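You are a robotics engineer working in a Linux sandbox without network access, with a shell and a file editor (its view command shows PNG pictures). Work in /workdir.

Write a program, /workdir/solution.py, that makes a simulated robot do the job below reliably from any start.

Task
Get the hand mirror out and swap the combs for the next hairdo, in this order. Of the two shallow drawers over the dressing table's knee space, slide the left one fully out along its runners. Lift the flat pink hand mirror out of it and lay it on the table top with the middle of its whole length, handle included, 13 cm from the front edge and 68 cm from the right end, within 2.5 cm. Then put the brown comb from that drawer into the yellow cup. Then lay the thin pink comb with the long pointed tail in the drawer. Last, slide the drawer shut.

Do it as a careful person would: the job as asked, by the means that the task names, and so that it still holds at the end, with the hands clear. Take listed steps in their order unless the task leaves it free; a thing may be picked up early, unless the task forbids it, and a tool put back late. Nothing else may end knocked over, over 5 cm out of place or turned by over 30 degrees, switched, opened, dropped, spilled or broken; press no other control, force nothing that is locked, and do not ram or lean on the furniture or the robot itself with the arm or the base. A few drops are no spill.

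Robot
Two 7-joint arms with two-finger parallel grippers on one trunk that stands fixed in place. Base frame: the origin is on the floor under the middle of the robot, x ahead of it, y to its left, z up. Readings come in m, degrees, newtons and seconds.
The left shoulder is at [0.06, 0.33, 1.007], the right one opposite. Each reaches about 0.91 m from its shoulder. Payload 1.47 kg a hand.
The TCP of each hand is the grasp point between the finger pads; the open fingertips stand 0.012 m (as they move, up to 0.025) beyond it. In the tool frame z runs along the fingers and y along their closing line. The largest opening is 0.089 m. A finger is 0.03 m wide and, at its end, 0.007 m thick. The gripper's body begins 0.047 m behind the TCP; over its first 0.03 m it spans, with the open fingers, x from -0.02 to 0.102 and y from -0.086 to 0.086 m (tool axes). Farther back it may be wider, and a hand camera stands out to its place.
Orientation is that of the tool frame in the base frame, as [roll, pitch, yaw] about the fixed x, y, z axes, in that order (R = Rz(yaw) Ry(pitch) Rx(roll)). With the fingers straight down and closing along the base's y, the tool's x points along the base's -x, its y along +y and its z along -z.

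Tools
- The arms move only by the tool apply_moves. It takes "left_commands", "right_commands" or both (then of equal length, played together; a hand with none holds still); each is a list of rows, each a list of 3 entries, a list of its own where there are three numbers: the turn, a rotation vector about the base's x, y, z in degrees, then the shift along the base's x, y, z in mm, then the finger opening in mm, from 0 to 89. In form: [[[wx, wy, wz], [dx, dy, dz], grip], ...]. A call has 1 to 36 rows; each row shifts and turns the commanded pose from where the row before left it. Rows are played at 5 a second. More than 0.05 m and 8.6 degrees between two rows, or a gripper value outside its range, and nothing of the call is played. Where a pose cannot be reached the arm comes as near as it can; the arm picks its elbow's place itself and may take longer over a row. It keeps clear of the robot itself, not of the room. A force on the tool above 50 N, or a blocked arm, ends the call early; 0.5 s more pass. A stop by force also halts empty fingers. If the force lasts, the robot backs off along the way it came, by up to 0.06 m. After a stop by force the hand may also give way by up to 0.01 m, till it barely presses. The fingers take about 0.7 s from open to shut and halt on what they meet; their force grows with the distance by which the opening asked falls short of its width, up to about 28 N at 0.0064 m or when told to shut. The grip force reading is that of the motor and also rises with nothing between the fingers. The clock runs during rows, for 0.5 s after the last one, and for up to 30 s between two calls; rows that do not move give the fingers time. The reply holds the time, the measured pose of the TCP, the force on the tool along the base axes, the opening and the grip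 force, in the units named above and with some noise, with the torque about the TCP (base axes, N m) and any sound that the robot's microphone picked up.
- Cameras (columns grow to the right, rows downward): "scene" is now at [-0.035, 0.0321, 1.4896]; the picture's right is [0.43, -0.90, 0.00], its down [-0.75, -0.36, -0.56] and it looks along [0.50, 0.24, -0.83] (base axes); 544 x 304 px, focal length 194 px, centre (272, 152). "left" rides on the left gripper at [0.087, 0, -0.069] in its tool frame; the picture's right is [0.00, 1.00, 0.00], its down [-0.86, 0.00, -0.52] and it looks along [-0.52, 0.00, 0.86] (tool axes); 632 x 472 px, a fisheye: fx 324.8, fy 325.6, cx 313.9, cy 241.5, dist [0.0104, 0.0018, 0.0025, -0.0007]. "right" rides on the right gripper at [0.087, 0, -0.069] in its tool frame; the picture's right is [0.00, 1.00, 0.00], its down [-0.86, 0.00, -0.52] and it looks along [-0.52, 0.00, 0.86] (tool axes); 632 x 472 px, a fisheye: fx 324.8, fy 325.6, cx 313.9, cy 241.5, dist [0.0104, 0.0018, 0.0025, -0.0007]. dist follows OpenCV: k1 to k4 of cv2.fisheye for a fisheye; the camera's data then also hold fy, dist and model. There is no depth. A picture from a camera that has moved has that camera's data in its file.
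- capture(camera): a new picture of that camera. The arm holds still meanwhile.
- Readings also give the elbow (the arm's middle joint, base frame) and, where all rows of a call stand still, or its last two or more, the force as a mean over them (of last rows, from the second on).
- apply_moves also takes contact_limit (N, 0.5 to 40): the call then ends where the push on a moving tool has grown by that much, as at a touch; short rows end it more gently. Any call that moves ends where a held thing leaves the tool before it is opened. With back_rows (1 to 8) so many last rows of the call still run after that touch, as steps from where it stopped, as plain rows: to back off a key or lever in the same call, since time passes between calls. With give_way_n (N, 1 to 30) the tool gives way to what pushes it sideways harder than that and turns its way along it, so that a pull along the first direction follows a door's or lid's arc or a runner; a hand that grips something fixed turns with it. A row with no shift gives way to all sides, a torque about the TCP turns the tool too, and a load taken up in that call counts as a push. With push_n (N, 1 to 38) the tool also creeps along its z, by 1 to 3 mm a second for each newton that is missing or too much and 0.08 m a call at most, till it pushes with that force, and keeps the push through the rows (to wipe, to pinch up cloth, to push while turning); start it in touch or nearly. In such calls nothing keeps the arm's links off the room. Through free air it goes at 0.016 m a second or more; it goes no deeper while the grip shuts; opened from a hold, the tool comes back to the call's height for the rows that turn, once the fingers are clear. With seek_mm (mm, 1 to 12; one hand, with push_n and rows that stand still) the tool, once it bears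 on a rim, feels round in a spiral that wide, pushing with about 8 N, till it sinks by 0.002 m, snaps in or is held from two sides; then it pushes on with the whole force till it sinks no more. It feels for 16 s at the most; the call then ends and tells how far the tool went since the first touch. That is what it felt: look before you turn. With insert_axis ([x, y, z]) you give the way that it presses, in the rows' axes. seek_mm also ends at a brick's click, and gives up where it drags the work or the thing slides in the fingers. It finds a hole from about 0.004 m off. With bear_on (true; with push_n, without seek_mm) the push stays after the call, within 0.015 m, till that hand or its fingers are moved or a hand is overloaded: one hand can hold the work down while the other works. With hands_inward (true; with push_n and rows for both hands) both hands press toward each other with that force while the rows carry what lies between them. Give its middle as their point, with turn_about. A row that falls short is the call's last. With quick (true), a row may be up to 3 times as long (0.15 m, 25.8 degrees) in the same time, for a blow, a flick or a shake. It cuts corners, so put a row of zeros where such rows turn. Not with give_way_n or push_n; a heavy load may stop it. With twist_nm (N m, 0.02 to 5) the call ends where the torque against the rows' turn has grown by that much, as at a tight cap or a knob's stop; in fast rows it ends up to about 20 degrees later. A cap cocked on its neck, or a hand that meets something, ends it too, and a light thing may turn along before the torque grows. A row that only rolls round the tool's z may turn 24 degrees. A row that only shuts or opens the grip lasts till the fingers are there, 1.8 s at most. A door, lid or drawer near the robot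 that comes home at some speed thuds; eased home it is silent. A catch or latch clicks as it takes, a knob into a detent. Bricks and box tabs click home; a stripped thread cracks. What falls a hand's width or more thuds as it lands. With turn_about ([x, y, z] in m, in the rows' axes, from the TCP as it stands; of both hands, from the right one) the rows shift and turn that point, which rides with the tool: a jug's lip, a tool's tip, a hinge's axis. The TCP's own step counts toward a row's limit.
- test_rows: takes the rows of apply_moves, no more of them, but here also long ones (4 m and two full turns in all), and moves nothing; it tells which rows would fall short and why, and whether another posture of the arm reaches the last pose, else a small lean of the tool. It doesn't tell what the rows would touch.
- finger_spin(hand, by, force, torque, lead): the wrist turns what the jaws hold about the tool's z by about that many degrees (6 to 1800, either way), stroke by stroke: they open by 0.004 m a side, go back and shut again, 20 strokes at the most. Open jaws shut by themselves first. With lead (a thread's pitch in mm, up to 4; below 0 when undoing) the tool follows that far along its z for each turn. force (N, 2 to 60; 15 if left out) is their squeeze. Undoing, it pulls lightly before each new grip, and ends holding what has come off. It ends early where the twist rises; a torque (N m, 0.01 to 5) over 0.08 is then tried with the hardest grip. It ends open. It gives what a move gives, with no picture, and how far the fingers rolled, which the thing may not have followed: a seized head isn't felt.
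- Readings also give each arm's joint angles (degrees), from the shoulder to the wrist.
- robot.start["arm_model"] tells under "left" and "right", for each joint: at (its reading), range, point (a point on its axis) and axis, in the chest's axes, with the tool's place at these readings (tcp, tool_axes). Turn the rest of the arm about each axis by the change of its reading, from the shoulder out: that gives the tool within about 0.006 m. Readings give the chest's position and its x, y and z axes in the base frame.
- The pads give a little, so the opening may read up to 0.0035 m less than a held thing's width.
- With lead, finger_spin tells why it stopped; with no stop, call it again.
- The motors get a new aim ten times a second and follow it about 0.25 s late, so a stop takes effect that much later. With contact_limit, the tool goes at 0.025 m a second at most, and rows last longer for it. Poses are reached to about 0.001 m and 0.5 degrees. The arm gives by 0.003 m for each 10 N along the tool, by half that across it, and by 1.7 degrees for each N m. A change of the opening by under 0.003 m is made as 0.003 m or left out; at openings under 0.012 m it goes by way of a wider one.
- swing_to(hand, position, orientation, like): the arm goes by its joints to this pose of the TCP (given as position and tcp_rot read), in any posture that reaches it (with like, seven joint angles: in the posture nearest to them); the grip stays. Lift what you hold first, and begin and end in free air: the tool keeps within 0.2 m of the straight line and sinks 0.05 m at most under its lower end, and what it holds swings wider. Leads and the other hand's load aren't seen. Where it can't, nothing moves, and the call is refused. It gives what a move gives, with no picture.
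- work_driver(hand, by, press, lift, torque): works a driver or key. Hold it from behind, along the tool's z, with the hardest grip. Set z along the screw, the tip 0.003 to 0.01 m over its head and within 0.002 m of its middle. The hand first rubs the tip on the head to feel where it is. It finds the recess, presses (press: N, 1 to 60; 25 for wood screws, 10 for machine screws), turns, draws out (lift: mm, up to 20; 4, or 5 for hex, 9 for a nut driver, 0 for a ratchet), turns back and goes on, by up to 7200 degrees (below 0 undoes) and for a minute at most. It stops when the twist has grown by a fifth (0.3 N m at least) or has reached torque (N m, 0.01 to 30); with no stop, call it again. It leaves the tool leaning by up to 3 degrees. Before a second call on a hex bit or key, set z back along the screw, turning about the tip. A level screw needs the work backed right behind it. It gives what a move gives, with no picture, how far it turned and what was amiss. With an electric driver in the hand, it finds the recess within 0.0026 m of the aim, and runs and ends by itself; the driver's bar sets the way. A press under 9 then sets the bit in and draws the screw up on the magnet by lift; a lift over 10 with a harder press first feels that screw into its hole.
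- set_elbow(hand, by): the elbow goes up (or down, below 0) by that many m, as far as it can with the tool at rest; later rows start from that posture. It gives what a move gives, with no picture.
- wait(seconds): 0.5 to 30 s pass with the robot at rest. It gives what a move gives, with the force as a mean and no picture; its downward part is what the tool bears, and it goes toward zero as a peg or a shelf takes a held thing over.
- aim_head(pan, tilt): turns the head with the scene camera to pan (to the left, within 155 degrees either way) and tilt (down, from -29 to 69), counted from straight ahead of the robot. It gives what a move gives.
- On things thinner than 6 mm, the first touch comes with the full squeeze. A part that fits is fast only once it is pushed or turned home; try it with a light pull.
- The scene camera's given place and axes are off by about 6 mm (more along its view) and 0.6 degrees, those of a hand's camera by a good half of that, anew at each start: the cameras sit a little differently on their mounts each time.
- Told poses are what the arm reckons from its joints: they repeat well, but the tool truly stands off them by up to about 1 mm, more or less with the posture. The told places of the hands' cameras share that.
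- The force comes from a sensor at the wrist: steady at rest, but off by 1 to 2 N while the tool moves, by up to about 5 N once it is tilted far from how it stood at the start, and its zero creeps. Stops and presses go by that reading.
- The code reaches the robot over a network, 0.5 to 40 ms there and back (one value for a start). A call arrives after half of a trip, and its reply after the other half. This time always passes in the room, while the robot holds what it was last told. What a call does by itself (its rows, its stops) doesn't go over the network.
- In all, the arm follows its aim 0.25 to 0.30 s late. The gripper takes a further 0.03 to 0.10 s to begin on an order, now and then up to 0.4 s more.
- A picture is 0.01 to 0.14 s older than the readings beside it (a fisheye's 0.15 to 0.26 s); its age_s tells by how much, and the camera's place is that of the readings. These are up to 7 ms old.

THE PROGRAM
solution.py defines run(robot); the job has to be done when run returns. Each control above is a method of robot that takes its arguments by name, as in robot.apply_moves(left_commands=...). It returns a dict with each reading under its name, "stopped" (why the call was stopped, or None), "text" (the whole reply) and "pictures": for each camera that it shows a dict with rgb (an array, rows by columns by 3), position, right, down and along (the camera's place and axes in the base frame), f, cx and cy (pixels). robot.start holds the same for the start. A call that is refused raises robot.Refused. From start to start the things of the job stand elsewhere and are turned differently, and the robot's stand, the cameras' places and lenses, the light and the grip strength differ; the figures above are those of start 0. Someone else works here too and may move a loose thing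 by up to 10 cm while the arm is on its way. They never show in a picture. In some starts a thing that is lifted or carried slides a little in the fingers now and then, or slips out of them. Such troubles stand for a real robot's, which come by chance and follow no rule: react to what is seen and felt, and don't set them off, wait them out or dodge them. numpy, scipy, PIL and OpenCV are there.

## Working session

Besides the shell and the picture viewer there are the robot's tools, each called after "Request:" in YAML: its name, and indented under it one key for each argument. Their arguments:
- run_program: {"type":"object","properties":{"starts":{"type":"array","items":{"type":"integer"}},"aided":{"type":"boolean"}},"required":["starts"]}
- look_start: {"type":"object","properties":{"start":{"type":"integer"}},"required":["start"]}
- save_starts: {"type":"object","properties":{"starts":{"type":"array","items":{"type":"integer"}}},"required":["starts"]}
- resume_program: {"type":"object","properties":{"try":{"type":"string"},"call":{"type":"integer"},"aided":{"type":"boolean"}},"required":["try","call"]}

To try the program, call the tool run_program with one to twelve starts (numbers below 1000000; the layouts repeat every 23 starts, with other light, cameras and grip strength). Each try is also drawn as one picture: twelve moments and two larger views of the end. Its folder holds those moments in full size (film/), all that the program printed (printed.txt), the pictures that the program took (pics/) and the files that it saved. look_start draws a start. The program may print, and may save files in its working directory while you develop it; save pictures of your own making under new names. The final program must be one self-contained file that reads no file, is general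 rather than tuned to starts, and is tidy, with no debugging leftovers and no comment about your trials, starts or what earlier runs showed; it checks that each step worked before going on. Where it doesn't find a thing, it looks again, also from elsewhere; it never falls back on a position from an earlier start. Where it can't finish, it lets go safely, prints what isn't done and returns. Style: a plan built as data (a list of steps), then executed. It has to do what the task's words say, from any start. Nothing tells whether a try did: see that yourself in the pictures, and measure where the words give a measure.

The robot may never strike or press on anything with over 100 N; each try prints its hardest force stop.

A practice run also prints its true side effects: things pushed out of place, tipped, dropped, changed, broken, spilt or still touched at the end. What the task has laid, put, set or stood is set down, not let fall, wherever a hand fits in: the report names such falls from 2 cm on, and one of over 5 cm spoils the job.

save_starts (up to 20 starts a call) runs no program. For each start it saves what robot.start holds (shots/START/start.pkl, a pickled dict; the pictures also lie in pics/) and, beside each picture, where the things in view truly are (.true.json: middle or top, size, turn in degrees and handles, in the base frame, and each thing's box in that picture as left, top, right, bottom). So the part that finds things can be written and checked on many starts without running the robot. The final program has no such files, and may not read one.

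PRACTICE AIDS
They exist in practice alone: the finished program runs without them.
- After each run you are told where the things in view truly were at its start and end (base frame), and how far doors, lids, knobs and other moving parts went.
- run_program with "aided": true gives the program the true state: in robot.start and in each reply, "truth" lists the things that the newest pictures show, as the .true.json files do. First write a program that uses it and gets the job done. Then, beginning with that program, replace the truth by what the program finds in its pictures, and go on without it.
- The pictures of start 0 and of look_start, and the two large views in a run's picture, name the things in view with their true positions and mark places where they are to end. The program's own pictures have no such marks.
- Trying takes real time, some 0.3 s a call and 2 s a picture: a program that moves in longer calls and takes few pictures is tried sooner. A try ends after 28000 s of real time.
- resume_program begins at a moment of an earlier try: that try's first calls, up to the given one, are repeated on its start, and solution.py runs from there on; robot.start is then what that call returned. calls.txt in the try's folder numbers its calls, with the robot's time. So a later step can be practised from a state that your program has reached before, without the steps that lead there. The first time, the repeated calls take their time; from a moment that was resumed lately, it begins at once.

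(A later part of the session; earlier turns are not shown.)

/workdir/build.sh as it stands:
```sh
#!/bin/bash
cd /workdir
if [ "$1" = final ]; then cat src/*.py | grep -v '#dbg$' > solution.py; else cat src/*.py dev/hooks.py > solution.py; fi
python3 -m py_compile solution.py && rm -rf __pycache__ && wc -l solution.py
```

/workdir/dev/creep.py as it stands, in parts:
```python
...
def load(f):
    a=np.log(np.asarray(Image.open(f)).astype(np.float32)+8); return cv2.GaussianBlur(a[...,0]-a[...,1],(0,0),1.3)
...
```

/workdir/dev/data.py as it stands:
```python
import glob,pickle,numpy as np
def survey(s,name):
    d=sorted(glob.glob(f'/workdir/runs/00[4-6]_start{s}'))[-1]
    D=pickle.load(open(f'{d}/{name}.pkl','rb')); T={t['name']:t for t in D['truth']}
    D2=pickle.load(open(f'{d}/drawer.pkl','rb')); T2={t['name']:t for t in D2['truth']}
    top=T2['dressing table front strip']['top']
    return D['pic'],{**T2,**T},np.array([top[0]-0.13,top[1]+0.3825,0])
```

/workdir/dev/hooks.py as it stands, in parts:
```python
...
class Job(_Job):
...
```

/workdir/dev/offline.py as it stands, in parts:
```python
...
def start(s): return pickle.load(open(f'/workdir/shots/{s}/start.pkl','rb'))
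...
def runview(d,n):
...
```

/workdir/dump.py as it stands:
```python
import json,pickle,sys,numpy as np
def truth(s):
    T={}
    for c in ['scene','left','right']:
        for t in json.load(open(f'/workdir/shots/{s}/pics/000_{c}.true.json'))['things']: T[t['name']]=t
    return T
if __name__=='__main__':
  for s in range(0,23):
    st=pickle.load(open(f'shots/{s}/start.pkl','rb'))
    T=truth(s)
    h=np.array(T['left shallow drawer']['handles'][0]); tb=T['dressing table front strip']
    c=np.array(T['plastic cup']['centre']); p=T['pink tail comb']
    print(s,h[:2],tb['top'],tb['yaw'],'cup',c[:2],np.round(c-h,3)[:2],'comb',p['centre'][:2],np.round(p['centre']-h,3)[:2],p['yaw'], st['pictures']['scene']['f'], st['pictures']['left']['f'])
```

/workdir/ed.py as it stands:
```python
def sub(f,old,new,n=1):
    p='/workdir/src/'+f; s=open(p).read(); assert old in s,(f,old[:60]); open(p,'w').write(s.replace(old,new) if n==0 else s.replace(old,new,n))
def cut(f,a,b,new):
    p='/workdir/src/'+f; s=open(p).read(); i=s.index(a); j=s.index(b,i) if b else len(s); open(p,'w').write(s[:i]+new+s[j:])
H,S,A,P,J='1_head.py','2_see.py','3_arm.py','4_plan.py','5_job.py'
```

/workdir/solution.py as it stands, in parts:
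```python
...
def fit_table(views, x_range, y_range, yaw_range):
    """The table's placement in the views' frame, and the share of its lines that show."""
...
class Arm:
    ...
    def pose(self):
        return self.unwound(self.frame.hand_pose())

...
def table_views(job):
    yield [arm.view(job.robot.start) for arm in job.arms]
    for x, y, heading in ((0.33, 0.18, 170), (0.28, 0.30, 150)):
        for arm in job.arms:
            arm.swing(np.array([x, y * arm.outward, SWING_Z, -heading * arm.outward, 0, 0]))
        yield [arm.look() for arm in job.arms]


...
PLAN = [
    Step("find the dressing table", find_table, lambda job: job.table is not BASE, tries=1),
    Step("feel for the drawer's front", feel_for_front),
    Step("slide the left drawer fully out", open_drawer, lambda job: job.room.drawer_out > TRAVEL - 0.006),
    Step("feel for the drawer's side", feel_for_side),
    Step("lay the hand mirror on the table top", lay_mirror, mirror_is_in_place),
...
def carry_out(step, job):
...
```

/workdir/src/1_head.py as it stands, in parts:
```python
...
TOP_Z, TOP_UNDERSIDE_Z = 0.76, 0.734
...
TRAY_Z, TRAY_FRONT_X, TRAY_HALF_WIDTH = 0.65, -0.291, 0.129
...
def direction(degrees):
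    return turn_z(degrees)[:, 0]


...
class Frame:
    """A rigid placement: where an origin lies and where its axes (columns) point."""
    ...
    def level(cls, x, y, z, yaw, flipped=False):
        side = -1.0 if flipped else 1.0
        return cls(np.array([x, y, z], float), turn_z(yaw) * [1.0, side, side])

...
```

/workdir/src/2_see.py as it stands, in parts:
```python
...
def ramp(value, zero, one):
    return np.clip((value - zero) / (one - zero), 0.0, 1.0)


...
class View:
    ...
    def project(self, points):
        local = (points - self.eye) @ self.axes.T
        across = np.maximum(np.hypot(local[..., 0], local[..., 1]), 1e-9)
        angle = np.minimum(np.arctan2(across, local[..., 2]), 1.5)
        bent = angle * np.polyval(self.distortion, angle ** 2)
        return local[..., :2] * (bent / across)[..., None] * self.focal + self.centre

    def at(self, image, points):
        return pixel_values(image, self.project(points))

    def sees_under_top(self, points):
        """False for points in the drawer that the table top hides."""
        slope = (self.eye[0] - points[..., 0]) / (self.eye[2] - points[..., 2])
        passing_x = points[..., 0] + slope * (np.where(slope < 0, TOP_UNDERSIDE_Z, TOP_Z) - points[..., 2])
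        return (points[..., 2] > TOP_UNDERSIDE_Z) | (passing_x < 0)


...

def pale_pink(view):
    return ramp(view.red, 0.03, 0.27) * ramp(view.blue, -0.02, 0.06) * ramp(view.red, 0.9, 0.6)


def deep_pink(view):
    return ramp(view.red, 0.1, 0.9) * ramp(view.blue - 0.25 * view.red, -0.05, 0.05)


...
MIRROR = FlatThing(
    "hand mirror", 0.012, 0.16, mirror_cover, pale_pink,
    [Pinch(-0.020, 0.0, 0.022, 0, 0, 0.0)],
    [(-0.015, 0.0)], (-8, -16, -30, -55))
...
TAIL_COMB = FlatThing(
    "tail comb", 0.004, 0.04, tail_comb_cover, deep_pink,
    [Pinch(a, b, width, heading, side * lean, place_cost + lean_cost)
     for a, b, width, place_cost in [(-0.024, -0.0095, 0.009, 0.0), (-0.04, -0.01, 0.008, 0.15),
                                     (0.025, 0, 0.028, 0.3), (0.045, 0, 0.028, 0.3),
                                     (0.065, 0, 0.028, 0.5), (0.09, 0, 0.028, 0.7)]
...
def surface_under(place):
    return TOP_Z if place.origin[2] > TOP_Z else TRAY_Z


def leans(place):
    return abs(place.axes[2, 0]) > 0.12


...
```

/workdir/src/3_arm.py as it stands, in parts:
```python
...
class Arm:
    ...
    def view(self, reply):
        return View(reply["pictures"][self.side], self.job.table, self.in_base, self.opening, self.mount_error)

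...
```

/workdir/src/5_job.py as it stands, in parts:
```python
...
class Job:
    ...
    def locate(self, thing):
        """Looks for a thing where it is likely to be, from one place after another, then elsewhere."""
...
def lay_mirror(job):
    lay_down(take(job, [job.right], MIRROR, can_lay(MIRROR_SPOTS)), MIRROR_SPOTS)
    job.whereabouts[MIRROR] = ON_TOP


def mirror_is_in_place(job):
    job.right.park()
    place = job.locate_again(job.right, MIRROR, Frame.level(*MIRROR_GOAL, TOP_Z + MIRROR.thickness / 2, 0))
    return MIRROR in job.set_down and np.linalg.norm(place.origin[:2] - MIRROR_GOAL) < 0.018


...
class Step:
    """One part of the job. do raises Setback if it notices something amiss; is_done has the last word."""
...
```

```bash
cd /workdir && cat src/5_job.py
```

```text
# ---------------------------------------------------------------- the job's state and its searches

IN_DRAWER = ((TRAY_FRONT_X, 0.10), (-0.12, 0.12), TRAY_Z)
ON_TOP = ((-0.01, 0.32), (-0.50, 0.40), TOP_Z)

# From where to look over an area: an arm, and its pose (None for its parking pose).
VIEWPOINTS = {
    IN_DRAWER: [("right", [-0.168, 0.0, 0.88, 180, 0, 0]),
                ("right", [-0.190, 0.0, 0.80, 170, 0, 0]),
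                ("right", [-0.200, 0.0, 0.88, 0, 20, 0])],
    ON_TOP: [("left", None), ("right", None),
             ("left", [0.08, 0.12, SWING_Z, 0, 35, 0]), ("right", [0.06, -0.18, SWING_Z, 0, 35, 0])],
}

# Where to lay things: x, y, the surface's height and the turn, the best first.
MIRROR_SPOTS = [(*MIRROR_GOAL, TOP_Z, yaw) for yaw in (-60, -90, -30, 0, 30, 60, 90, -120, 120)]
DRAWER_SPOTS = [(x, 0.0, TRAY_Z, yaw)
                for x, yaws in ((-0.125, (90, -90)), (-0.145, (60, -60, 120, -120)), (-0.167, (30, -30, 150, -150, 0, 180)))
                for yaw in yaws]


class Job:
    """What is known about the table, the room and the arms."""

    def __init__(self, robot):
        self.robot, self.readings = robot, robot.start
        self.table = BASE
        self.room = Room()
        self.whereabouts = {MIRROR: IN_DRAWER, COMB: IN_DRAWER, TAIL_COMB: ON_TOP}
        self.set_down, self.pinches_tried = set(), Counter()
        self.arms = self.left, self.right = Arm(self, "left"), Arm(self, "right")

    def other(self, arm):
        return self.left if arm is self.right else self.right

    def use(self, arm):
        self.other(arm).park()
        return arm

    def views(self, area):
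        for side, pose in VIEWPOINTS[area]:
            arm = self.use(getattr(self, side))
            if pose is None:
                arm.park()
            else:
                arm.travel(np.array(pose, float), WIDE_OPEN)
            yield arm.look()

    def locate(self, thing):
        """Looks for a thing where it is likely to be, from one place after another, then elsewhere."""
        for area in sorted(VIEWPOINTS, key=lambda area: area != self.whereabouts[thing]):
            for view in self.views(area):
                place = find_lying(view, thing, area)
                if place is not None:
                    self.whereabouts[thing] = area
                    return place
        raise Setback(f"the {thing.name} is not to be seen")

    def locate_again(self, arm, thing, place):
        """Looks from where the arm is whether the thing is still there; searches if it is not."""
        around = [(middle - 0.03, middle + 0.03) for middle in place.origin[:2]]
        return find_lying(arm.look(), thing, (*around, surface_under(place)), 0.55) or self.locate(thing)

    def spot_cup(self, view):
        """Tells whether the cup shows in a view from afar, which is good enough to notice that it has been moved."""
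        cup = find_cup(view)
        if cup is not None and (self.room.cup is None or np.linalg.norm(cup - self.room.cup) > NEARBY):
            self.room.cup = cup
        return cup is not None

    def locate_cup(self):
        if not any(map(self.spot_cup, self.views(ON_TOP))):
            raise Setback("the yellow cup is not to be seen standing on the table")

    def watch_cup(self, busy_arm):
        self.spot_cup(self.other(busy_arm).look())

    def measure_cup(self):
        """Finds the cup's exact place by a look from close over it."""
        self.locate_cup()
        arm = self.use(min(self.arms, key=lambda arm: abs(arm.azimuth(self.room.cup))))
        heading = arm.azimuth(self.room.cup)
        arm.travel(moved([*self.room.cup, SWING_Z, heading, 35, 0], *-0.1 * direction(heading)), WIDE_OPEN)
        cup = find_cup(arm.look())
        if cup is None:
            raise Setback("the yellow cup is no longer where it was seen")
        self.room.cup = cup


# ---------------------------------------------------------------- the drawer

def bar_pose(out, roll):
    return backed_off(np.array([BAR_X - out, 0.0, BAR_Z, 90, 0, roll]), BAR_DEPTH)


def table_views(job):
    yield [arm.view(job.robot.start) for arm in job.arms]
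    for x, y, heading in ((0.33, 0.18, 170), (0.28, 0.30, 150)):
        for arm in job.arms:
            arm.swing(np.array([x, y * arm.outward, SWING_Z, -heading * arm.outward, 0, 0]))
        yield [arm.look() for arm in job.arms]


def find_table(job):
    for views in table_views(job):
        table, share = fit_table(views, (0.45, 0.85), (-0.15, 0.35), (-10, 10))
        note("  table", table.origin, table.yaw, share)  #dbg
        if share > 0.25:
            job.table = table
            return


def touch_table(job, point, way, roll):
    """Feels along way for a point of the table with the fingertips, and corrects the table's place by it."""
    arm = job.use(job.right)
    touching = backed_off(np.array([*point, 90, 0, roll]), fingertip_depth(PRESS_OPENING))
    short_of_it = moved(touching, *-0.035 * way)
    arm.travel(short_of_it, PRESS_OPENING)
    if not arm.feel(moved(touching, *0.02 * way), limit=4):
        raise Setback("the drawer is not where it was seen")
    outside = arm.opening / 2 + 0.007
    corners = arm.frame(lattice([-0.015, 0.015], [-outside, outside], [fingertip_depth(arm.opening)]))
    job.table = job.table @ BASE.shifted(way * ((corners - point) @ way).max())
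    note("  table by touch", job.table.origin, job.table.yaw)  #dbg
    arm.move(moved(short_of_it, z=0.02))


def feel_for_front(job):
    job.left.park()
    job.locate_cup()
    touch_table(job, [FRONT_X, 0.0, 0.715], direction(0), STEEP_ROLL)


def feel_for_side(job):
    touch_table(job, [-0.15, -TRAY_HALF_WIDTH, 0.695], direction(-90), 0)


def haul_drawer(job, roll, goal):
    """Takes the drawer by its bar and moves it to goal; at either end it is eased against its stop."""
    arm, room = job.use(job.right), job.room
    arm.travel(backed_off(bar_pose(room.drawer_out, roll), 0.05), BAR_OPENING)
    arm.move(backed_off(bar_pose(room.drawer_out, roll), 0.028))
    arm.feel(bar_pose(room.drawer_out, roll), limit=8)
    arm.set_fingers(0.0)
    aim = arm.pose

    def check_bar():
        if abs(arm.opening - BAR_WIDTH) > 0.004:
            raise Setback("the drawer's bar is not in the fingers")
        room.drawer_out = BAR_X - arm.frame([0, 0, BAR_DEPTH])[0]
        note("  drawer out", room.drawer_out)  #dbg

    def haul(beyond_goal, step, **options):
        target = moved(aim, x=room.drawer_out - goal - way * beyond_goal)
        stopped = arm.play([target], step, start=aim, **options)
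        check_bar()
        return arm.pose if stopped else target

    check_bar()
    way, to_stop = np.sign(goal - room.drawer_out), goal in (0.0, TRAVEL)
    aim = haul(-0.010, 0.01, give_way_n=5)
    for _ in range(3 if to_stop else 0):
        aim = haul(0.005, 0.002, contact_limit=12)
        if way * (goal - room.drawer_out) < 0.004:
            break
    arm.play([arm.pose], 0.004, start=aim)
    arm.set_fingers(BAR_OPENING)
    arm.move(backed_off(arm.pose, 0.05), step=0.015)
    if way * (goal - room.drawer_out) > 0.04:
        raise Setback("the drawer stopped short")


def open_drawer(job):
    if job.room.drawer_out < REGRIP_AT - 0.04:
        haul_drawer(job, STEEP_ROLL, REGRIP_AT)
    haul_drawer(job, SLIGHT_ROLL, TRAVEL)


def shut_drawer(job):
    if job.room.drawer_out > REGRIP_AT + 0.04:
        haul_drawer(job, SLIGHT_ROLL, REGRIP_AT)
    haul_drawer(job, STEEP_ROLL, 0.0)


# ---------------------------------------------------------------- taking and laying

def do_slide(slide):
    arm = slide.arm
    arm.move(slide.hover)
    if arm.feel(slide.poised, limit=5, step=0.005):
        raise Setback("something is in the way of the fingers")
    if not arm.feel(moved(slide.pose, z=-0.008), limit=3, step=0.0015):
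        raise Setback("the fingers felt nothing to press on")
    arm.move(*slide.path_from(moved(arm.pose, z=-0.0015)), step=0.008)


def check_load(arm):
    """Makes sure that the thing is still held, and sees how it has slid and sagged in the fingers."""
    view, load = arm.look(), arm.load
    arm.check_grip()
    colour = load.thing.colour(view)

    def likeness(seating):
        slip, sag = seating
        frame = view.hand @ replace(load, slip=slip, sag=sag).grip
        return load.thing.match(view, colour, view.clear, frame)[0] - abs(slip) - 0.004 * abs(sag - load.sag)

    guesses = lattice(np.arange(-0.03, 0.031, 0.005), load.sag + np.arange(-45, 46, 5)).reshape(-1, 2)
    (slip, sag), found = climb(likeness, max(guesses, key=likeness), [0.003, 3.0], 3)
    note("  in hand %.4f %.1f like %.2f before %.1f %.2f" % (slip, sag, found, load.sag, likeness([load.slip, load.sag])))  #dbg
    if found > max(0.6, likeness([load.slip, load.sag]) + 0.02):
        arm.load = replace(load, slip=slip, sag=sag)
    note_load(arm)  #dbg


def do_grasp(grasp, thing, place):
    arm, pinch = grasp.arm, grasp.pinch
    arm.move(grasp.hover, moved(grasp.pose, z=0.035), step=0.015)
    touched = (arm.feel(moved(grasp.pose, z=0.006), limit=3, step=0.005)
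               or arm.feel(moved(grasp.pose, z=-0.006), limit=3, step=0.0015))
    note("  touch", touched, arm.pose - arm.unwound(grasp.pose))  #dbg
    if not (touched or leans(place)) or arm.pose[2] > grasp.pose[2] + thing.thickness / 2 + 0.001:
        raise Setback(f"the fingers did not come down on both sides of the {thing.name}")
    arm.move(moved(arm.pose, z=fingertip_depth(pinch.width) - fingertip_depth(grasp.opening) - 0.0012))
    arm.set_fingers(0.0)
    if not max(0.002, pinch.width - 0.008) < arm.opening < pinch.width + 0.012:
        raise Setback(f"the {thing.name} is not between the fingers")
    arm.load = Load.pinched(thing, pinch, place)
    arm.job.set_down.discard(thing)
    arm.move(moved(arm.pose, z=thing.lift), step=0.01)
    arm.check_grip()


def take(job, arms, thing, serves):
    """Picks the thing up in a hold that serves, after sliding it to where the fingers fit; gives the arm."""
    holds = [(arm, pinch) for arm in arms for pinch in thing.pinches if serves(arm, Load.pinched(thing, pinch))]
    place, least = job.locate(thing), 0.011
    for _ in range(16):
        action = (cheapest(possible_grasps(holds, thing, place, least)) or plan_slide(job, holds, thing, place)
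                  or cheapest(possible_grasps(holds, thing, place, 0.003)))
        if action is None:
            break
        arm = job.use(action.arm)
        note("  action", type(action).__name__, arm.side, action.pose, getattr(action, "pinch", None), getattr(action, "shift", None))  #dbg
        if not arm.is_at(action.hover, NEARBY, 7.0) or abs(arm.asked_opening - action.opening) > 0.002:
            arm.travel(action.hover, action.opening)
            job.watch_cup(arm)
            place, least = job.locate_again(arm, thing, place), 0.005 if isinstance(action, Grasp) else 0.017
        elif isinstance(action, Slide):
            do_slide(action)
            place, least = place.shifted(action.shift), 0.011
        else:
            job.pinches_tried[thing, action.pinch.along] += 1
            do_grasp(action, thing, place)
            return arm
    raise Setback(f"the hands cannot get at the {thing.name}")


def can_lay(spots):
    return lambda arm, load: any(possible_layings(arm, load, spots))


def lay_down(arm, spots):
    """Carries the load to one of the spots, lowers it until it rests, and lets go."""
    thing = arm.load.thing
    for _ in range(4):
        way = cheapest(possible_layings(arm, arm.load, spots))
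        if way is None:
            raise Setback(f"there is no room to lay the {thing.name} down")
        over, *arc, down = way
        if arm.is_at(over, NEARBY, 7.0):
            break
        arm.travel(over)
        check_load(arm)
    arm.move(over, step=0.01)
    touched = (arm.feel(*arc, limit=18 if thing.sags else 6, step=0.005)
               or arm.play([moved(down, z=-0.008)], 0.0015, contact_limit=3))
    note("  laid", touched, down, arm.pose - arm.unwound(down), arm.opening)  #dbg
    if not touched or arm.pose[2] > down[2] + 0.012:
        raise Setback(f"the {thing.name} did not come to rest")
    arm.release()
    arm.job.set_down.add(thing)
    arm.move(moved(arm.pose, z=HOVER), step=0.015)


def lay_mirror(job):
    lay_down(take(job, [job.right], MIRROR, can_lay(MIRROR_SPOTS)), MIRROR_SPOTS)
    job.whereabouts[MIRROR] = ON_TOP


def mirror_is_in_place(job):
    job.right.park()
    place = job.locate_again(job.right, MIRROR, Frame.level(*MIRROR_GOAL, TOP_Z + MIRROR.thickness / 2, 0))
    return MIRROR in job.set_down and np.linalg.norm(place.origin[:2] - MIRROR_GOAL) < 0.018


def bring_over_cup(arm):
    """Carries the comb upright over the cup; gives the pose in which it will stand in it."""
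    for _ in range(5):
        standing = plan_dip(arm, arm.load)
        if standing is None:
            break
        note("  dip", arm.side, standing)  #dbg
        over = moved(standing, z=DIP)
        if arm.is_at(over, NEARBY, 7.0):
            arm.move(over, step=0.01)
            return standing
        arm.travel(over)
        check_load(arm)
        arm.job.watch_cup(arm)
    raise Setback("the comb cannot be brought over the cup")


def cup_comb(job):
    job.measure_cup()
    arm = take(job, [job.right, job.left], COMB, lambda arm, load: plan_dip(arm, load) is not None)
    standing = bring_over_cup(arm)
    touched = arm.feel(moved(standing, z=-0.045), limit=2, step=0.004)
    note("  dipped", touched, arm.pose - arm.unwound(standing))  #dbg
    view = arm.look()
    view.hide(view.hand(arm.load.grip(COMB.outline)))
    cup_is_around = yellow_share(view, cup_silhouette(view, job.room.cup)) > 0.5
    note("  yellow beside the comb", yellow_share(view, cup_silhouette(view, job.room.cup)), (cup_silhouette(view, job.room.cup) * view.clear).sum())  #dbg
    if not (touched and arm.pose[2] < standing[2] + 0.045 and cup_is_around):
        arm.move(moved(standing, z=DIP), step=0.008)
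        raise Setback("the comb did not reach the cup's bottom")
    arm.release()
    job.room.cup_is_filled = True
    arm.move(backed_off(arm.pose, 0.09), step=0.012)


def comb_is_in_cup(job):
    """True if the cup stands upright and, from some side, the comb covers part of its mouth."""
    def shows_comb(view):
        cup = find_cup(view)
        note("  mouth", cup is not None and yellow_share(view, cup_silhouette(view, cup, CUP_MOUTH)))  #dbg
        return cup is not None and yellow_share(view, cup_silhouette(view, cup, CUP_MOUTH)) < 0.7

    job.room.cup_is_filled = any(map(shows_comb, job.views(ON_TOP)))
    return job.room.cup_is_filled


def lay_tail_comb(job):
    job.locate_cup()
    lay_down(take(job, [job.left, job.right], TAIL_COMB, can_lay(DRAWER_SPOTS)), DRAWER_SPOTS)
    job.whereabouts[TAIL_COMB] = IN_DRAWER


def tail_comb_is_in_drawer(job):
    return TAIL_COMB in job.set_down and job.locate(TAIL_COMB).origin[2] < TOP_Z


def park_arms(job):
    for arm in job.arms:
        arm.park()


# ---------------------------------------------------------------- the plan

@dataclass(frozen=True)
class Step:
    """One part of the job. do raises Setback if it notices something amiss; is_done has the last word."""
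    aim: str
    do: Callable
    is_done: Callable = None
    tries: int = 7


PLAN = [
    Step("find the dressing table", find_table, lambda job: job.table is not BASE, tries=1),
    Step("feel for the drawer's front", feel_for_front),
    Step("slide the left drawer fully out", open_drawer, lambda job: job.room.drawer_out > TRAVEL - 0.006),
    Step("feel for the drawer's side", feel_for_side),
    Step("lay the hand mirror on the table top", lay_mirror, mirror_is_in_place),
    Step("put the brown comb into the yellow cup", cup_comb, comb_is_in_cup),
    Step("lay the tail comb in the drawer", lay_tail_comb, tail_comb_is_in_drawer),
    Step("slide the drawer shut", shut_drawer, lambda job: job.room.drawer_out < 0.005),
    Step("take the hands clear", park_arms),
]


def put_aside(arm):
    """Lays the load where it came from or in the drawer; failing that, on what is right under it."""
    try:
        if arm.job.room.hand_clearance(arm.pose, arm.opening, load=arm.load) < TIGHT:
            arm.move(moved(arm.pose, z=0.03), step=0.01)
        lay_down(arm, [arm.load.came_from] + DRAWER_SPOTS)
    except Setback:
        if arm.is_holding and arm.feel(moved(arm.pose, z=TRAY_Z - arm.pose[2]), limit=4, step=0.005):
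            arm.release()
        raise


def let_go(job):
    """Sets down what a hand still holds, and gets the hands into free air."""
    if job.table is BASE:
        return
    job.right.call("wait", seconds=0.5)
    for arm in job.arms:
        if arm.is_holding:
            put_aside(arm)
        elif not arm.is_at(arm.parking, 0.03, 5.0):
            arm.load = None
            if arm.asked_opening == 0.0:
                arm.set_fingers(arm.opening + 0.014)
            arm.play([backed_off(arm.pose, 0.04)], 0.012)
        arm.park()


def attempt(action, job, aim):
    """Runs an action or a check; tells whether it went through and found nothing amiss."""
    try:
        outcome = action(job)
    except (Setback, job.robot.Refused) as trouble:
        print(f"Trying to {aim}: {trouble}.")
        note("SETBACK", aim, trouble)  #dbg
        return False
    return outcome is None or bool(outcome)


def carry_out(step, job):
    for _ in range(step.tries):
        note("STEP", step.aim)  #dbg
        went_well = attempt(step.do, job, step.aim)
        if not went_well and not any(attempt(let_go, job, "let go") for _ in range(3)):
            return False
        if attempt(step.is_done, job, "check the outcome") if step.is_done else went_well:
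            return True
    return False


def run(robot):
    job = Job(robot)
    for number, step in enumerate(PLAN):
        if not carry_out(step, job):
            attempt(let_go, job, "let go")
            print("Not done: " + "; ".join(rest.aim for rest in PLAN[number:]) + ".")
            return
    print("The job is done.")
```

```bash
cd /workdir; cat dev/hooks.py; cat L; cat H; ls runs | tail -30; grep -H "find hand mirror" runs/03[4-9]*/printed.txt | awk '{print}' | grep -v "0.656" | cut -c1-170 | head -50
```

```text
# ---- dev hooks
import pickle, time as _time
np.set_printoptions(suppress=True, linewidth=250, precision=4)
_S = {"truth": {}, "n": 0, "job": None, "origin": None}
def note(*a):
    with open("log.txt", "a") as f: print(*a, file=f)
_NAMES = {"hand mirror": "hand mirror", "brown comb": "comb", "tail comb": "pink tail comb"}
def note_load(arm):
    f = arm.frame @ arm.load.grip
    t = _S["truth"].get(_NAMES[arm.load.thing.name])
    if t: note("  load est", f.origin, "sag", arm.load.sag, "true", arm.job.table.inverse()(t["centre"]), t.get("tilt"))
class _Proxy:
    def __init__(s, r): s.r = r; s.start = r.start; s.Refused = r.Refused
    def __getattr__(s, name):
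        def f(**k):
            rep = getattr(s.r, name)(**k); _S["n"] += 1; job = _S["job"]; inv = job.table.inverse()
            if name == "capture":
                T = {t["name"]: t for t in rep.get("truth", [])}; _S["truth"] = T
                arm = getattr(job, k["camera"], None)
                pic = dict(rep["pictures"][k["camera"]])
                pickle.dump({"mount": arm and arm.mount_error, "pic": pic, "truth": T, "table": (job.table.origin, job.table.axes), "readings": {a: b for a, b in job.readings.items() if a not in ("pictures", "truth")},
                             "load": arm and arm.load and (arm.load.thing.name, arm.load.seat.origin, arm.load.seat.axes, arm.load.pivot, arm.load.sag)}, open("v%03d.pkl" % _S["n"], "wb"))
                note(_S["n"], "capture", k["camera"], *[f"| {n} {inv(T[n]['centre'])} {T[n].get('yaw')} {T[n].get('tilt')}" for n in ("hand mirror", "comb", "pink tail comb", "plastic cup") if n in T])
            elif name != "wait":
                h = k.get("hand") or ("left" if "left_commands" in k else "right")
                fr = inv @ Frame(np.array(rep[h + "_position"]), Rotation.from_euler("xyz", rep[h + "_tcp_rot"], degrees=True).as_matrix()); p = fr.hand_pose()
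                note(_S["n"], name[:5], h[0], "t%.1f" % rep["time"], p[:3], np.round(p[3:]), "F", rep[h + "_contact_force"], "o", rep[h + "_opening"], rep[h + "_grasp_force"],
                     "q", [round(q) for q in rep[h + "_joint angles"]], "ez %.2f" % rep[h + "_elbow"][2], {a: b for a, b in k.items() if a in ("contact_limit", "give_way_n")} or "", (rep["stopped"] or "")[:140], rep.get("sound") or rep.get("sounds") or "")
            return rep
        return f
_Job, _run = Job, run
class Job(_Job):
    def __init__(s, r): _S["job"] = s; super().__init__(r)
def run(robot):
    t0 = _time.process_time()
    try: _run(_Proxy(robot))
    finally: note("cpu", _time.process_time() - t0)
#!/bin/bash
# L [rundir-pattern] [from-regex] : show log
d=$(ls -d /workdir/runs/*${1}* | tail -1); echo $d
sed -n "/${2:-STEP}/,\$p" $d/log.txt | sed -e 's/stopped in row \([0-9]*\) ([a-z]* hand): the force on the tool changed.*/TOUCH\1/' -e "s/{'contact_limit': \([0-9.]*\)}/lim\1/" -e 's/  */ /g' -e 's/\[ /[/g' -e 's/apply //' | cut -c1-${3:-220}
#!/bin/bash
# H pattern : grips and how long they held
for s in "$@"; do echo $s; /workdir/L $s "STEP lay the hand" 250 | grep -E '^[0-9]+ [lr] t|action Grasp' | sed -E 's/^([0-9]+) ([lr]) t([0-9.]+) \[[-0-9.]+ [-0-9.]+ ([0-9.]+).* F \[([^]]*)\] o ([0-9.]+) ([0-9.]+).*/\1 \2 \3 \6 \7 \4 \5/; s/.*along=([-0-9.]+).*heading=([0-9]+), lean=([-0-9]+).*/A a\1 h\2 l\3/' | awk '$1=="A"{a=$0;next} {h=($5>12&&$4>0.003); if(h&&!p){t0=$3;s=$1" "$2" o"$4" f"$5" z"$6" Fz"$9} if(!h&&p&&a){print "  ",a,s,"held",$3-t0,($4<0.003?"LOST":"ok"),"z"$6;a=""} p=h; t=$3} END{if(p)print "  ",a,s,"still held",t-t0}'; done
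031_start20
032_start1
032_start17
033_start1
033_start17
034_start10
034_start20
034_start49
034_start61
034_start62
034_start65
035_start18
035_start69
035_start70
035_start71
035_start75
035_start77
035_start80
035_start82
035_start91
036_start80
037_start80
038_start80
039_start71
039_start74
039_start76
039_start80
039_start83
039_start86
040_start2
```

```bash
cd /workdir && grep -H "find hand mirror" runs/03[4-9]*/log.txt | grep -v "0.656" | sed 's/  */ /g; s/runs.//; s/.log.txt//' | cut -c1-150 | head -50
```

```text
034_start10: find hand mirror [ 0.1322 -0.282 0.766 ] -29.4 likeness 0.86 contrast 0.78
034_start20: find hand mirror [ 0.13 -0.2835 0.766 ] -59.4 likeness 0.89 contrast 0.81
034_start49: find hand mirror [ 0.181 -0.3 0.766] 173.4 likeness 0.13 contrast 0.06
034_start49: find hand mirror [ 0.1322 -0.279 0.766 ] -59.4 likeness 0.87 contrast 0.79
034_start61: find hand mirror [ 0.1352 -0.2797 0.766 ] -29.4 likeness 0.83 contrast 0.76
034_start62: find hand mirror [ 0.1307 -0.2812 0.766 ] -59.4 likeness 0.89 contrast 0.82
034_start65: find hand mirror [ 0.1285 -0.2812 0.766 ] -58.8 likeness 0.89 contrast 0.84
035_start18: find hand mirror [ 0.1322 -0.2812 0.766 ] -28.8 likeness 0.86 contrast 0.78
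035_start69: find hand mirror [ 0.1292 -0.2827 0.766 ] -29.4 likeness 0.88 contrast 0.80
035_start70: find hand mirror [ 0.13 -0.2767 0.766 ] -59.4 likeness 0.88 contrast 0.81
035_start71: find hand mirror [ 0.058 -0.249 0.766] 5.4 likeness 0.14 contrast 0.05
035_start71: find hand mirror [ 0.275 -0.3935 0.766 ] -80.4 likeness 0.51 contrast 0.36
035_start71: find hand mirror [ 0.2773 -0.4122 0.766 ] -83.4 likeness 0.51 contrast 0.38
035_start71: find hand mirror [ 0.2818 -0.482 0.766 ] -85.8 likeness 0.76 contrast 0.59
035_start71: find hand mirror [ 0.2743 -0.3942 0.766 ] -81.0 likeness 0.51 contrast 0.36
035_start71: find hand mirror [0.302 0.07 0.766] -83.4 likeness 0.50 contrast 0.46
035_start71: find hand mirror [ 0.281 -0.4827 0.766 ] -86.4 likeness 0.77 contrast 0.60
035_start71: find hand mirror [ 0.058 -0.2467 0.766 ] 7.2 likeness 0.15 contrast 0.06
035_start71: find hand mirror [ 0.2743 -0.395 0.766 ] -81.0 likeness 0.51 contrast 0.36
035_start71: find hand mirror [0.1145 0.13 0.766 ] 45.6 likeness 0.50 contrast 0.31
035_start71: find hand mirror [ 0.281 -0.479 0.766] -85.8 likeness 0.75 contrast 0.60
035_start71: find hand mirror [ 0.2743 -0.392 0.766 ] -80.4 likeness 0.51 contrast 0.36
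035_start71: find hand mirror [0.3005 0.0685 0.766 ] -84.0 likeness 0.51 contrast 0.47
035_start71: find hand mirror [ 0.2803 -0.485 0.766 ] -87.6 likeness 0.77 contrast 0.60
035_start71: find hand mirror [ 0.058 -0.2467 0.766 ] 7.2 likeness 0.15 contrast 0.05
035_start71: find hand mirror [ 0.2743 -0.3935 0.766 ] -81.0 likeness 0.51 contrast 0.36
035_start71: find hand mirror [0.3005 0.0685 0.766 ] -84.0 likeness 0.51 contrast 0.46
035_start71: find hand mirror [ 0.2818 -0.4827 0.766 ] -85.8 likeness 0.74 contrast 0.58
035_start71: find hand mirror [ 0.2743 -0.3935 0.766 ] -81.0 likeness 0.51 contrast 0.36
035_start71: find hand mirror [0.1145 0.1293 0.766 ] 44.4 likeness 0.51 contrast 0.32
035_start71: find hand mirror [ 0.2818 -0.4812 0.766 ] -85.8 likeness 0.78 contrast 0.61
035_start71: find hand mirror [ 0.058 -0.2452 0.766 ] 8.4 likeness 0.15 contrast 0.05
035_start71: find hand mirror [ 0.2743 -0.395 0.766 ] -81.0 likeness 0.50 contrast 0.35
035_start71: find hand mirror [ 0.2773 -0.4122 0.766 ] -83.4 likeness 0.50 contrast 0.37
035_start71: find hand mirror [ 0.281 -0.4835 0.766 ] -86.4 likeness 0.78 contrast 0.63
035_start71: find hand mirror [ 0.275 -0.395 0.766] -80.4 likeness 0.50 contrast 0.35
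035_start71: find hand mirror [0.3005 0.0685 0.766 ] -84.0 likeness 0.50 contrast 0.46
035_start71: find hand mirror [ 0.281 -0.4842 0.766 ] -86.4 likeness 0.76 contrast 0.60
035_start71: find hand mirror [ 0.058 -0.246 0.766] 7.8 likeness 0.15 contrast 0.05
035_start71: find hand mirror [ 0.2743 -0.3927 0.766 ] -80.4 likeness 0.51 contrast 0.36
035_start71: find hand mirror [ 0.2773 -0.4122 0.766 ] -84.0 likeness 0.49 contrast 0.36
035_start71: find hand mirror [ 0.2818 -0.482 0.766 ] -85.8 likeness 0.77 contrast 0.60
035_start71: find hand mirror [ 0.275 -0.395 0.766] -81.0 likeness 0.51 contrast 0.37
035_start71: find hand mirror [0.1145 0.1293 0.766 ] 43.8 likeness 0.50 contrast 0.32
035_start71: find hand mirror [ 0.281 -0.4842 0.766 ] -87.0 likeness 0.74 contrast 0.58
035_start71: find hand mirror [ 0.058 -0.246 0.766] 7.2 likeness 0.15 contrast 0.06
035_start71: find hand mirror [ 0.275 -0.3935 0.766 ] -80.4 likeness 0.51 contrast 0.36
035_start71: find hand mirror [0.1145 0.1285 0.766 ] 42.6 likeness 0.49 contrast 0.31
035_start71: find hand mirror [ 0.2818 -0.4842 0.766 ] -86.4 likeness 0.79 contrast 0.62
035_start71: find hand mirror [ 0.275 -0.3935 0.766 ] -80.4 likeness 0.50 contrast 0.36
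```

```bash
cd /workdir && grep -n -B2 "0.2818 -0.482 \|0.2818 -0.482  " runs/035_start71/log.txt | cut -c1-200 | head -8; cat dev/offline.py; ls runs/035_start71 | head -5; ls runs/035_start71/pics | head
```

```text
92-74 swing l t134.5 [0.0801 0.1196 1.0497] [ 0. 35. -0.] F [-0.1, 0.5, -0.3] o 0.0889 0.2 q [8, 20, 11, 92, -22, 37, 31] ez 1.27   
93-76 capture left | hand mirror [-0.1689  0.062   0.691 ] -90.0 18 | comb [-0.0029 -0.087   0.652 ] -176.0 0 | pink tail comb [0.1101 0.144  0.762 ] 43.0 0 | plastic cup [ 0.1791 -0.028   0.81  ] 119
94:  find hand mirror [ 0.2818 -0.482   0.766 ] -85.8 likeness 0.76 contrast 0.59
--
176-154 swing l t231.4 [0.0805 0.1204 1.0492] [ 0. 35. -0.] F [-0.3, -0.2, 0.0] o 0.0889 0.1 q [7, 20, 12, 92, -23, 37, 31] ez 1.27   
177-156 capture left | hand mirror [-0.1689  0.062   0.691 ] -90.0 18 | comb [-0.0029 -0.087   0.652 ] -176.0 0 | pink tail comb [0.1101 0.144  0.762 ] 43.0 0 | plastic cup [ 0.1791 -0.028   0.81  ] 1
178:  find hand mirror [ 0.2818 -0.482   0.766 ] -85.8 likeness 0.77 contrast 0.60
import sys,glob,time,pickle; sys.path[:0]=['/workdir/dev','/workdir']
for f in sorted(glob.glob('/workdir/src/*.py')): exec(compile(open(f).read(),f,'exec'))
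def note(*a):
    if VERBOSE: print(*a)
VERBOSE=False
from data import survey
from dump import truth
from cam import save, loadpic
np.set_printoptions(suppress=True,linewidth=200,precision=3)
BASE=Frame.level(0,0,0,0)
def hand_of(rep,h): return Frame(np.array(rep[h+'_position']),Rotation.from_euler('xyz',rep[h+'_tcp_rot'],degrees=True).as_matrix())
def camframe(p): return Frame(np.array(p['position']),np.array([p['right'],p['down'],p['along']]).T)
def start(s): return pickle.load(open(f'/workdir/shots/{s}/start.pkl','rb'))
def sview(s,name):
    p,T,e=survey(s,name); h='left' if name=='table' else 'right'; st=start(s)
    hand=camframe(p)@(camframe(st['pictures'][h]).inverse()@hand_of(st,h))
    return View(p,Frame.level(e[0],e[1],0,0),hand,0.03 if name=='handle' else 0.089),T,e
import re,os
_ME={}
def runview(d,n):
    d=sorted(glob.glob(f'/workdir/runs/*{d}'))[-1] if not os.path.isdir(d) else d
    D=pickle.load(open(f'{d}/v{n:03d}.pkl','rb')); r=D['readings']; p=D['pic']
    h=min(('left','right'),key=lambda h:np.linalg.norm(np.subtract(r[h+'_position'],p['position'])))
    if 'mount' in D: m=D['mount']
    else:
        s=int(d.split('start')[-1]); st=start(s)
        if (s,h) not in _ME: _ME[s,h]=mount_error(View(st['pictures'][h],BASE,hand_of(st,h),st[h+'_opening']))
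        m=_ME[s,h]
    table=Frame(*D['table']); v=View(p,table,hand_of(r,h),r[h+'_opening'],m); v.rgb=p['rgb']; v.side=h
    v.truth={k:(table.inverse()(t['centre']),t.get('yaw'),t.get('tilt')) for k,t in D['truth'].items() if 'centre' in t}
    L=D['load']; v.load=L and Load({t.name:t for t in (MIRROR,COMB,TAIL_COMB)}[L[0]],0.04,None,Frame(L[1],L[2]),L[3],L[4])
    return v
calls.txt
film
film.png
log.txt
pics
000_left.json
000_left.png
000_right.json
000_right.png
000_scene.json
000_scene.png
005_left.json
005_left.png
045_right.json
045_right.png
```

```bash
cd /workdir && cat > /tmp/fp.py <<'E'
exec(open('/workdir/dev/offline.py').read())
v=runview('035_start71',76)
im=np.array(v.rgb).copy()
f=Frame.level(0.2818,-0.482,0.766,-85.8)
im2=cv2.resize(im,None,fx=2,fy=2)
for p in v.project(f(MIRROR.outline)): cv2.circle(im2,(int(2*p[0]),int(2*p[1])),1,(0,255,0),-1)
cv2.imwrite('/tmp/fp.png',im2[...,::-1])
E
python3 /tmp/fp.py
```

```text
(no output)
```

View /tmp/fp.png

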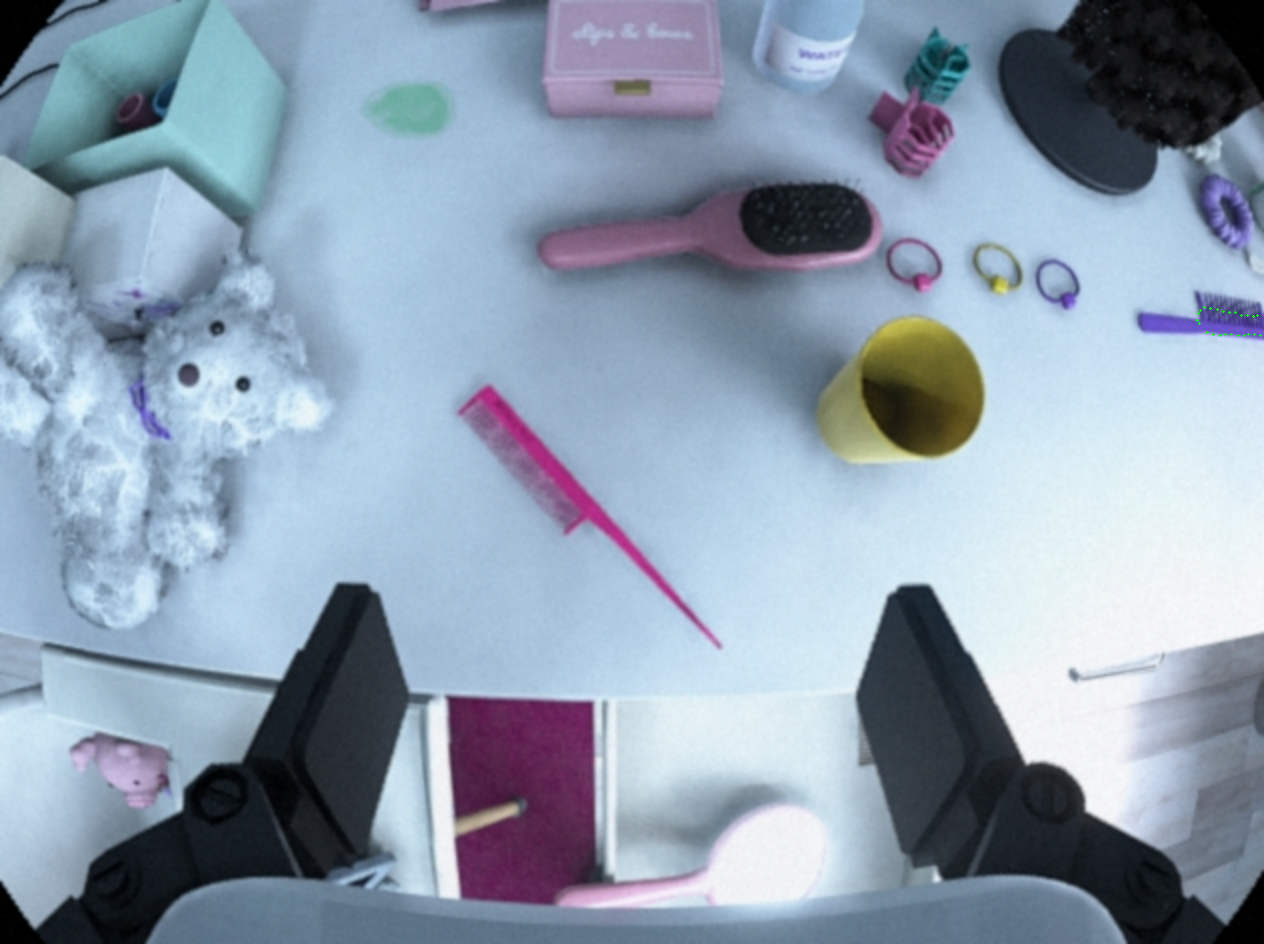

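```bash
cd /workdir && cat > /tmp/fp2.py <<'E'
exec(open('/workdir/dev/offline.py').read())
rows={'mirror':[], 'tail':[], 'purple':[]}
for d in sorted(glob.glob('/workdir/runs/03[459]_*')):
    for f in sorted(glob.glob(d+'/v*.pkl'))[:30:2]:
        try: v=runview(d,int(f[-7:-4].strip('v')))
        except Exception as e: continue
        def add(k,p):
            p=np.array([p])
            if v.at(v.clear,p)[0]>0.99 and v.sees_under_top(p)[0] and v.at(v.red,p)[0]>0.12: rows[k].append((v.at(v.red,p)[0],v.at(v.blue,p)[0]))
        t=v.truth.get('hand mirror')
        if t and not t[2]: add('mirror',t[0]-0.07*direction(t[1]))
        t=v.truth.get('pink tail comb')
        if t and not t[2]:
            for b in (-0.009,0.009): add('tail',t[0]+0.05*direction(t[1])+b*direction(t[1]+90))
        for y in (-0.33,-0.36,-0.4):
            for x in (0.27,0.28,0.29): add('purple',[x,y,0.763])
for k,r in rows.items():
    r=np.array(r); print(k,len(r),'red',np.quantile(r[:,0],[0,.05,.5,.95,1]),'blue-red',np.quantile(r[:,1]-r[:,0],[0,.05,.5,.95,1]))
E
python3 /tmp/fp2.py
```

```text
mirror 140 red [0.142 0.167 0.381 0.405 0.418] blue-red [-1.445 -1.011 -0.28  -0.215 -0.145]
tail 402 red [0.123 0.196 0.542 1.403 1.464] blue-red [-1.383 -0.566 -0.302 -0.1   -0.033]
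purple 783 red [0.121 0.135 0.258 0.334 0.365] blue-red [-0.257  0.205  0.347  0.416  0.504]
```

```bash
cd /workdir && cat > e_tmp.py <<'E'
from ed import *
sub(S,'''def pale_pink(view):
    return ramp(view.red, 0.03, 0.27) * ramp(view.blue, -0.02, 0.06) * ramp(view.red, 0.9, 0.6)


def deep_pink(view):
    return ramp(view.red, 0.1, 0.9) * ramp(view.blue - 0.25 * view.red, -0.05, 0.05)
''','''def not_purple(view):
    return ramp(view.red - view.blue, -0.12, -0.02)


def pale_pink(view):
    return ramp(view.red, 0.03, 0.27) * ramp(view.blue, -0.02, 0.06) * ramp(view.red, 0.9, 0.6) * not_purple(view)


def deep_pink(view):
    return ramp(view.red, 0.1, 0.9) * ramp(view.blue - 0.25 * view.red, -0.05, 0.05) * not_purple(view)
''')
sub(J,'''def bring_over_cup(arm):''','''def keep_mirror_in_place(job):
    if not mirror_is_in_place(job):
        lay_mirror(job)


def bring_over_cup(arm):''')
sub(J,'''    return TAIL_COMB in job.set_down and job.locate(TAIL_COMB).origin[2] < TOP_Z
''','''    if TAIL_COMB not in job.set_down:
        return False
    place = job.locate(TAIL_COMB)
    return surface_under(place) == TRAY_Z and not leans(place)
''')
sub(J,'''    Step("slide the drawer shut",''','''    Step("see that the hand mirror is still in its place", keep_mirror_in_place, mirror_is_in_place),
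    Step("slide the drawer shut",''')
E
python3 e_tmp.py && ./build.sh && ls dev/exp_* && cat dev/exp_lean.py | head -30; awk 'length>120 && !/#dbg$/{print FILENAME": "FNR": "length}' src/*.py
```

```text
1506 solution.py
dev/exp_brown.py
dev/exp_hold.py
dev/exp_lean.py
dev/exp_mirror.py
dev/exp_stuck.py

def _run(robot):
    job = Job(robot)
    for step in PLAN[:5]: carry_out(step, job)
    arm = job.right
    def true(n):
        t = {t["name"]: t for t in job.readings["truth"]}[n]
        return job.table.inverse()(t["centre"]).round(3), t["yaw"], t["tilt"]
    def prop(thing, n, x, y, yaw, pitch):
        job.set_down.discard(thing)
        take(job, [arm], thing, lambda a, l: True)
        pose = (thing.resting(x, y, TRAY_Z, yaw, pitch, arm.load.seat.axes[2, 2] > 0) @ arm.load.grip.inverse()).hand_pose()
        arm.travel(moved(pose, z=0.11)); arm.feel(moved(pose, z=0.004), limit=12, step=0.005); arm.release(); arm.move(moved(arm.pose, z=0.06))
        job.whereabouts[thing] = IN_DRAWER; arm.look(); print("propped", *true(n))
    for args in ((-0.17, 0.062, -90, 18), (-0.13, 0.085, -65, 24), (-0.17, -0.03, -100, -15)):
        try: prop(MIRROR, "hand mirror", *args)
        except Setback as e: print("setup", e); attempt(let_go, job, "let go")
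        print(carry_out(PLAN[4], job), *true("hand mirror"))
    try: prop(COMB, "comb", -0.15, 0.062, 90, -22)
    except Setback as e: print("setup", e); attempt(let_go, job, "let go")
    print(carry_out(PLAN[5], job))
src/5_job.py: 18: 124
```

```bash
cd /workdir && cat > dev/exp_table.py <<'E'

def _run(robot):
    job = Job(robot)
    for views in table_views(job):
        table, share = fit_table(views, (0.45, 0.85), (-0.15, 0.35), (-10, 10))
        print("table", table.origin, round(table.yaw, 2), round(share, 2), [a.pose.round(2) for a in job.arms])
    job.table = table
    print(carry_out(PLAN[1], job), job.table.origin)
E
cat src/*.py dev/hooks.py dev/exp_table.py > solution.py && python3 - <<'E'
import pickle,glob,numpy as np
z=[]
for f in glob.glob('/workdir/shots/*/start.pkl'):
    s=pickle.load(open(f,'rb')); z.append(s['left_position']+s['right_position'])
z=np.array(z); print(len(z),z.min(0),z.max(0))
E
```

```text
40 [ 0.3258  0.1182  1.0718  0.3432 -0.2162  1.072 ] [ 0.4188  0.2789  1.1782  0.4297 -0.0564  1.1799]
```

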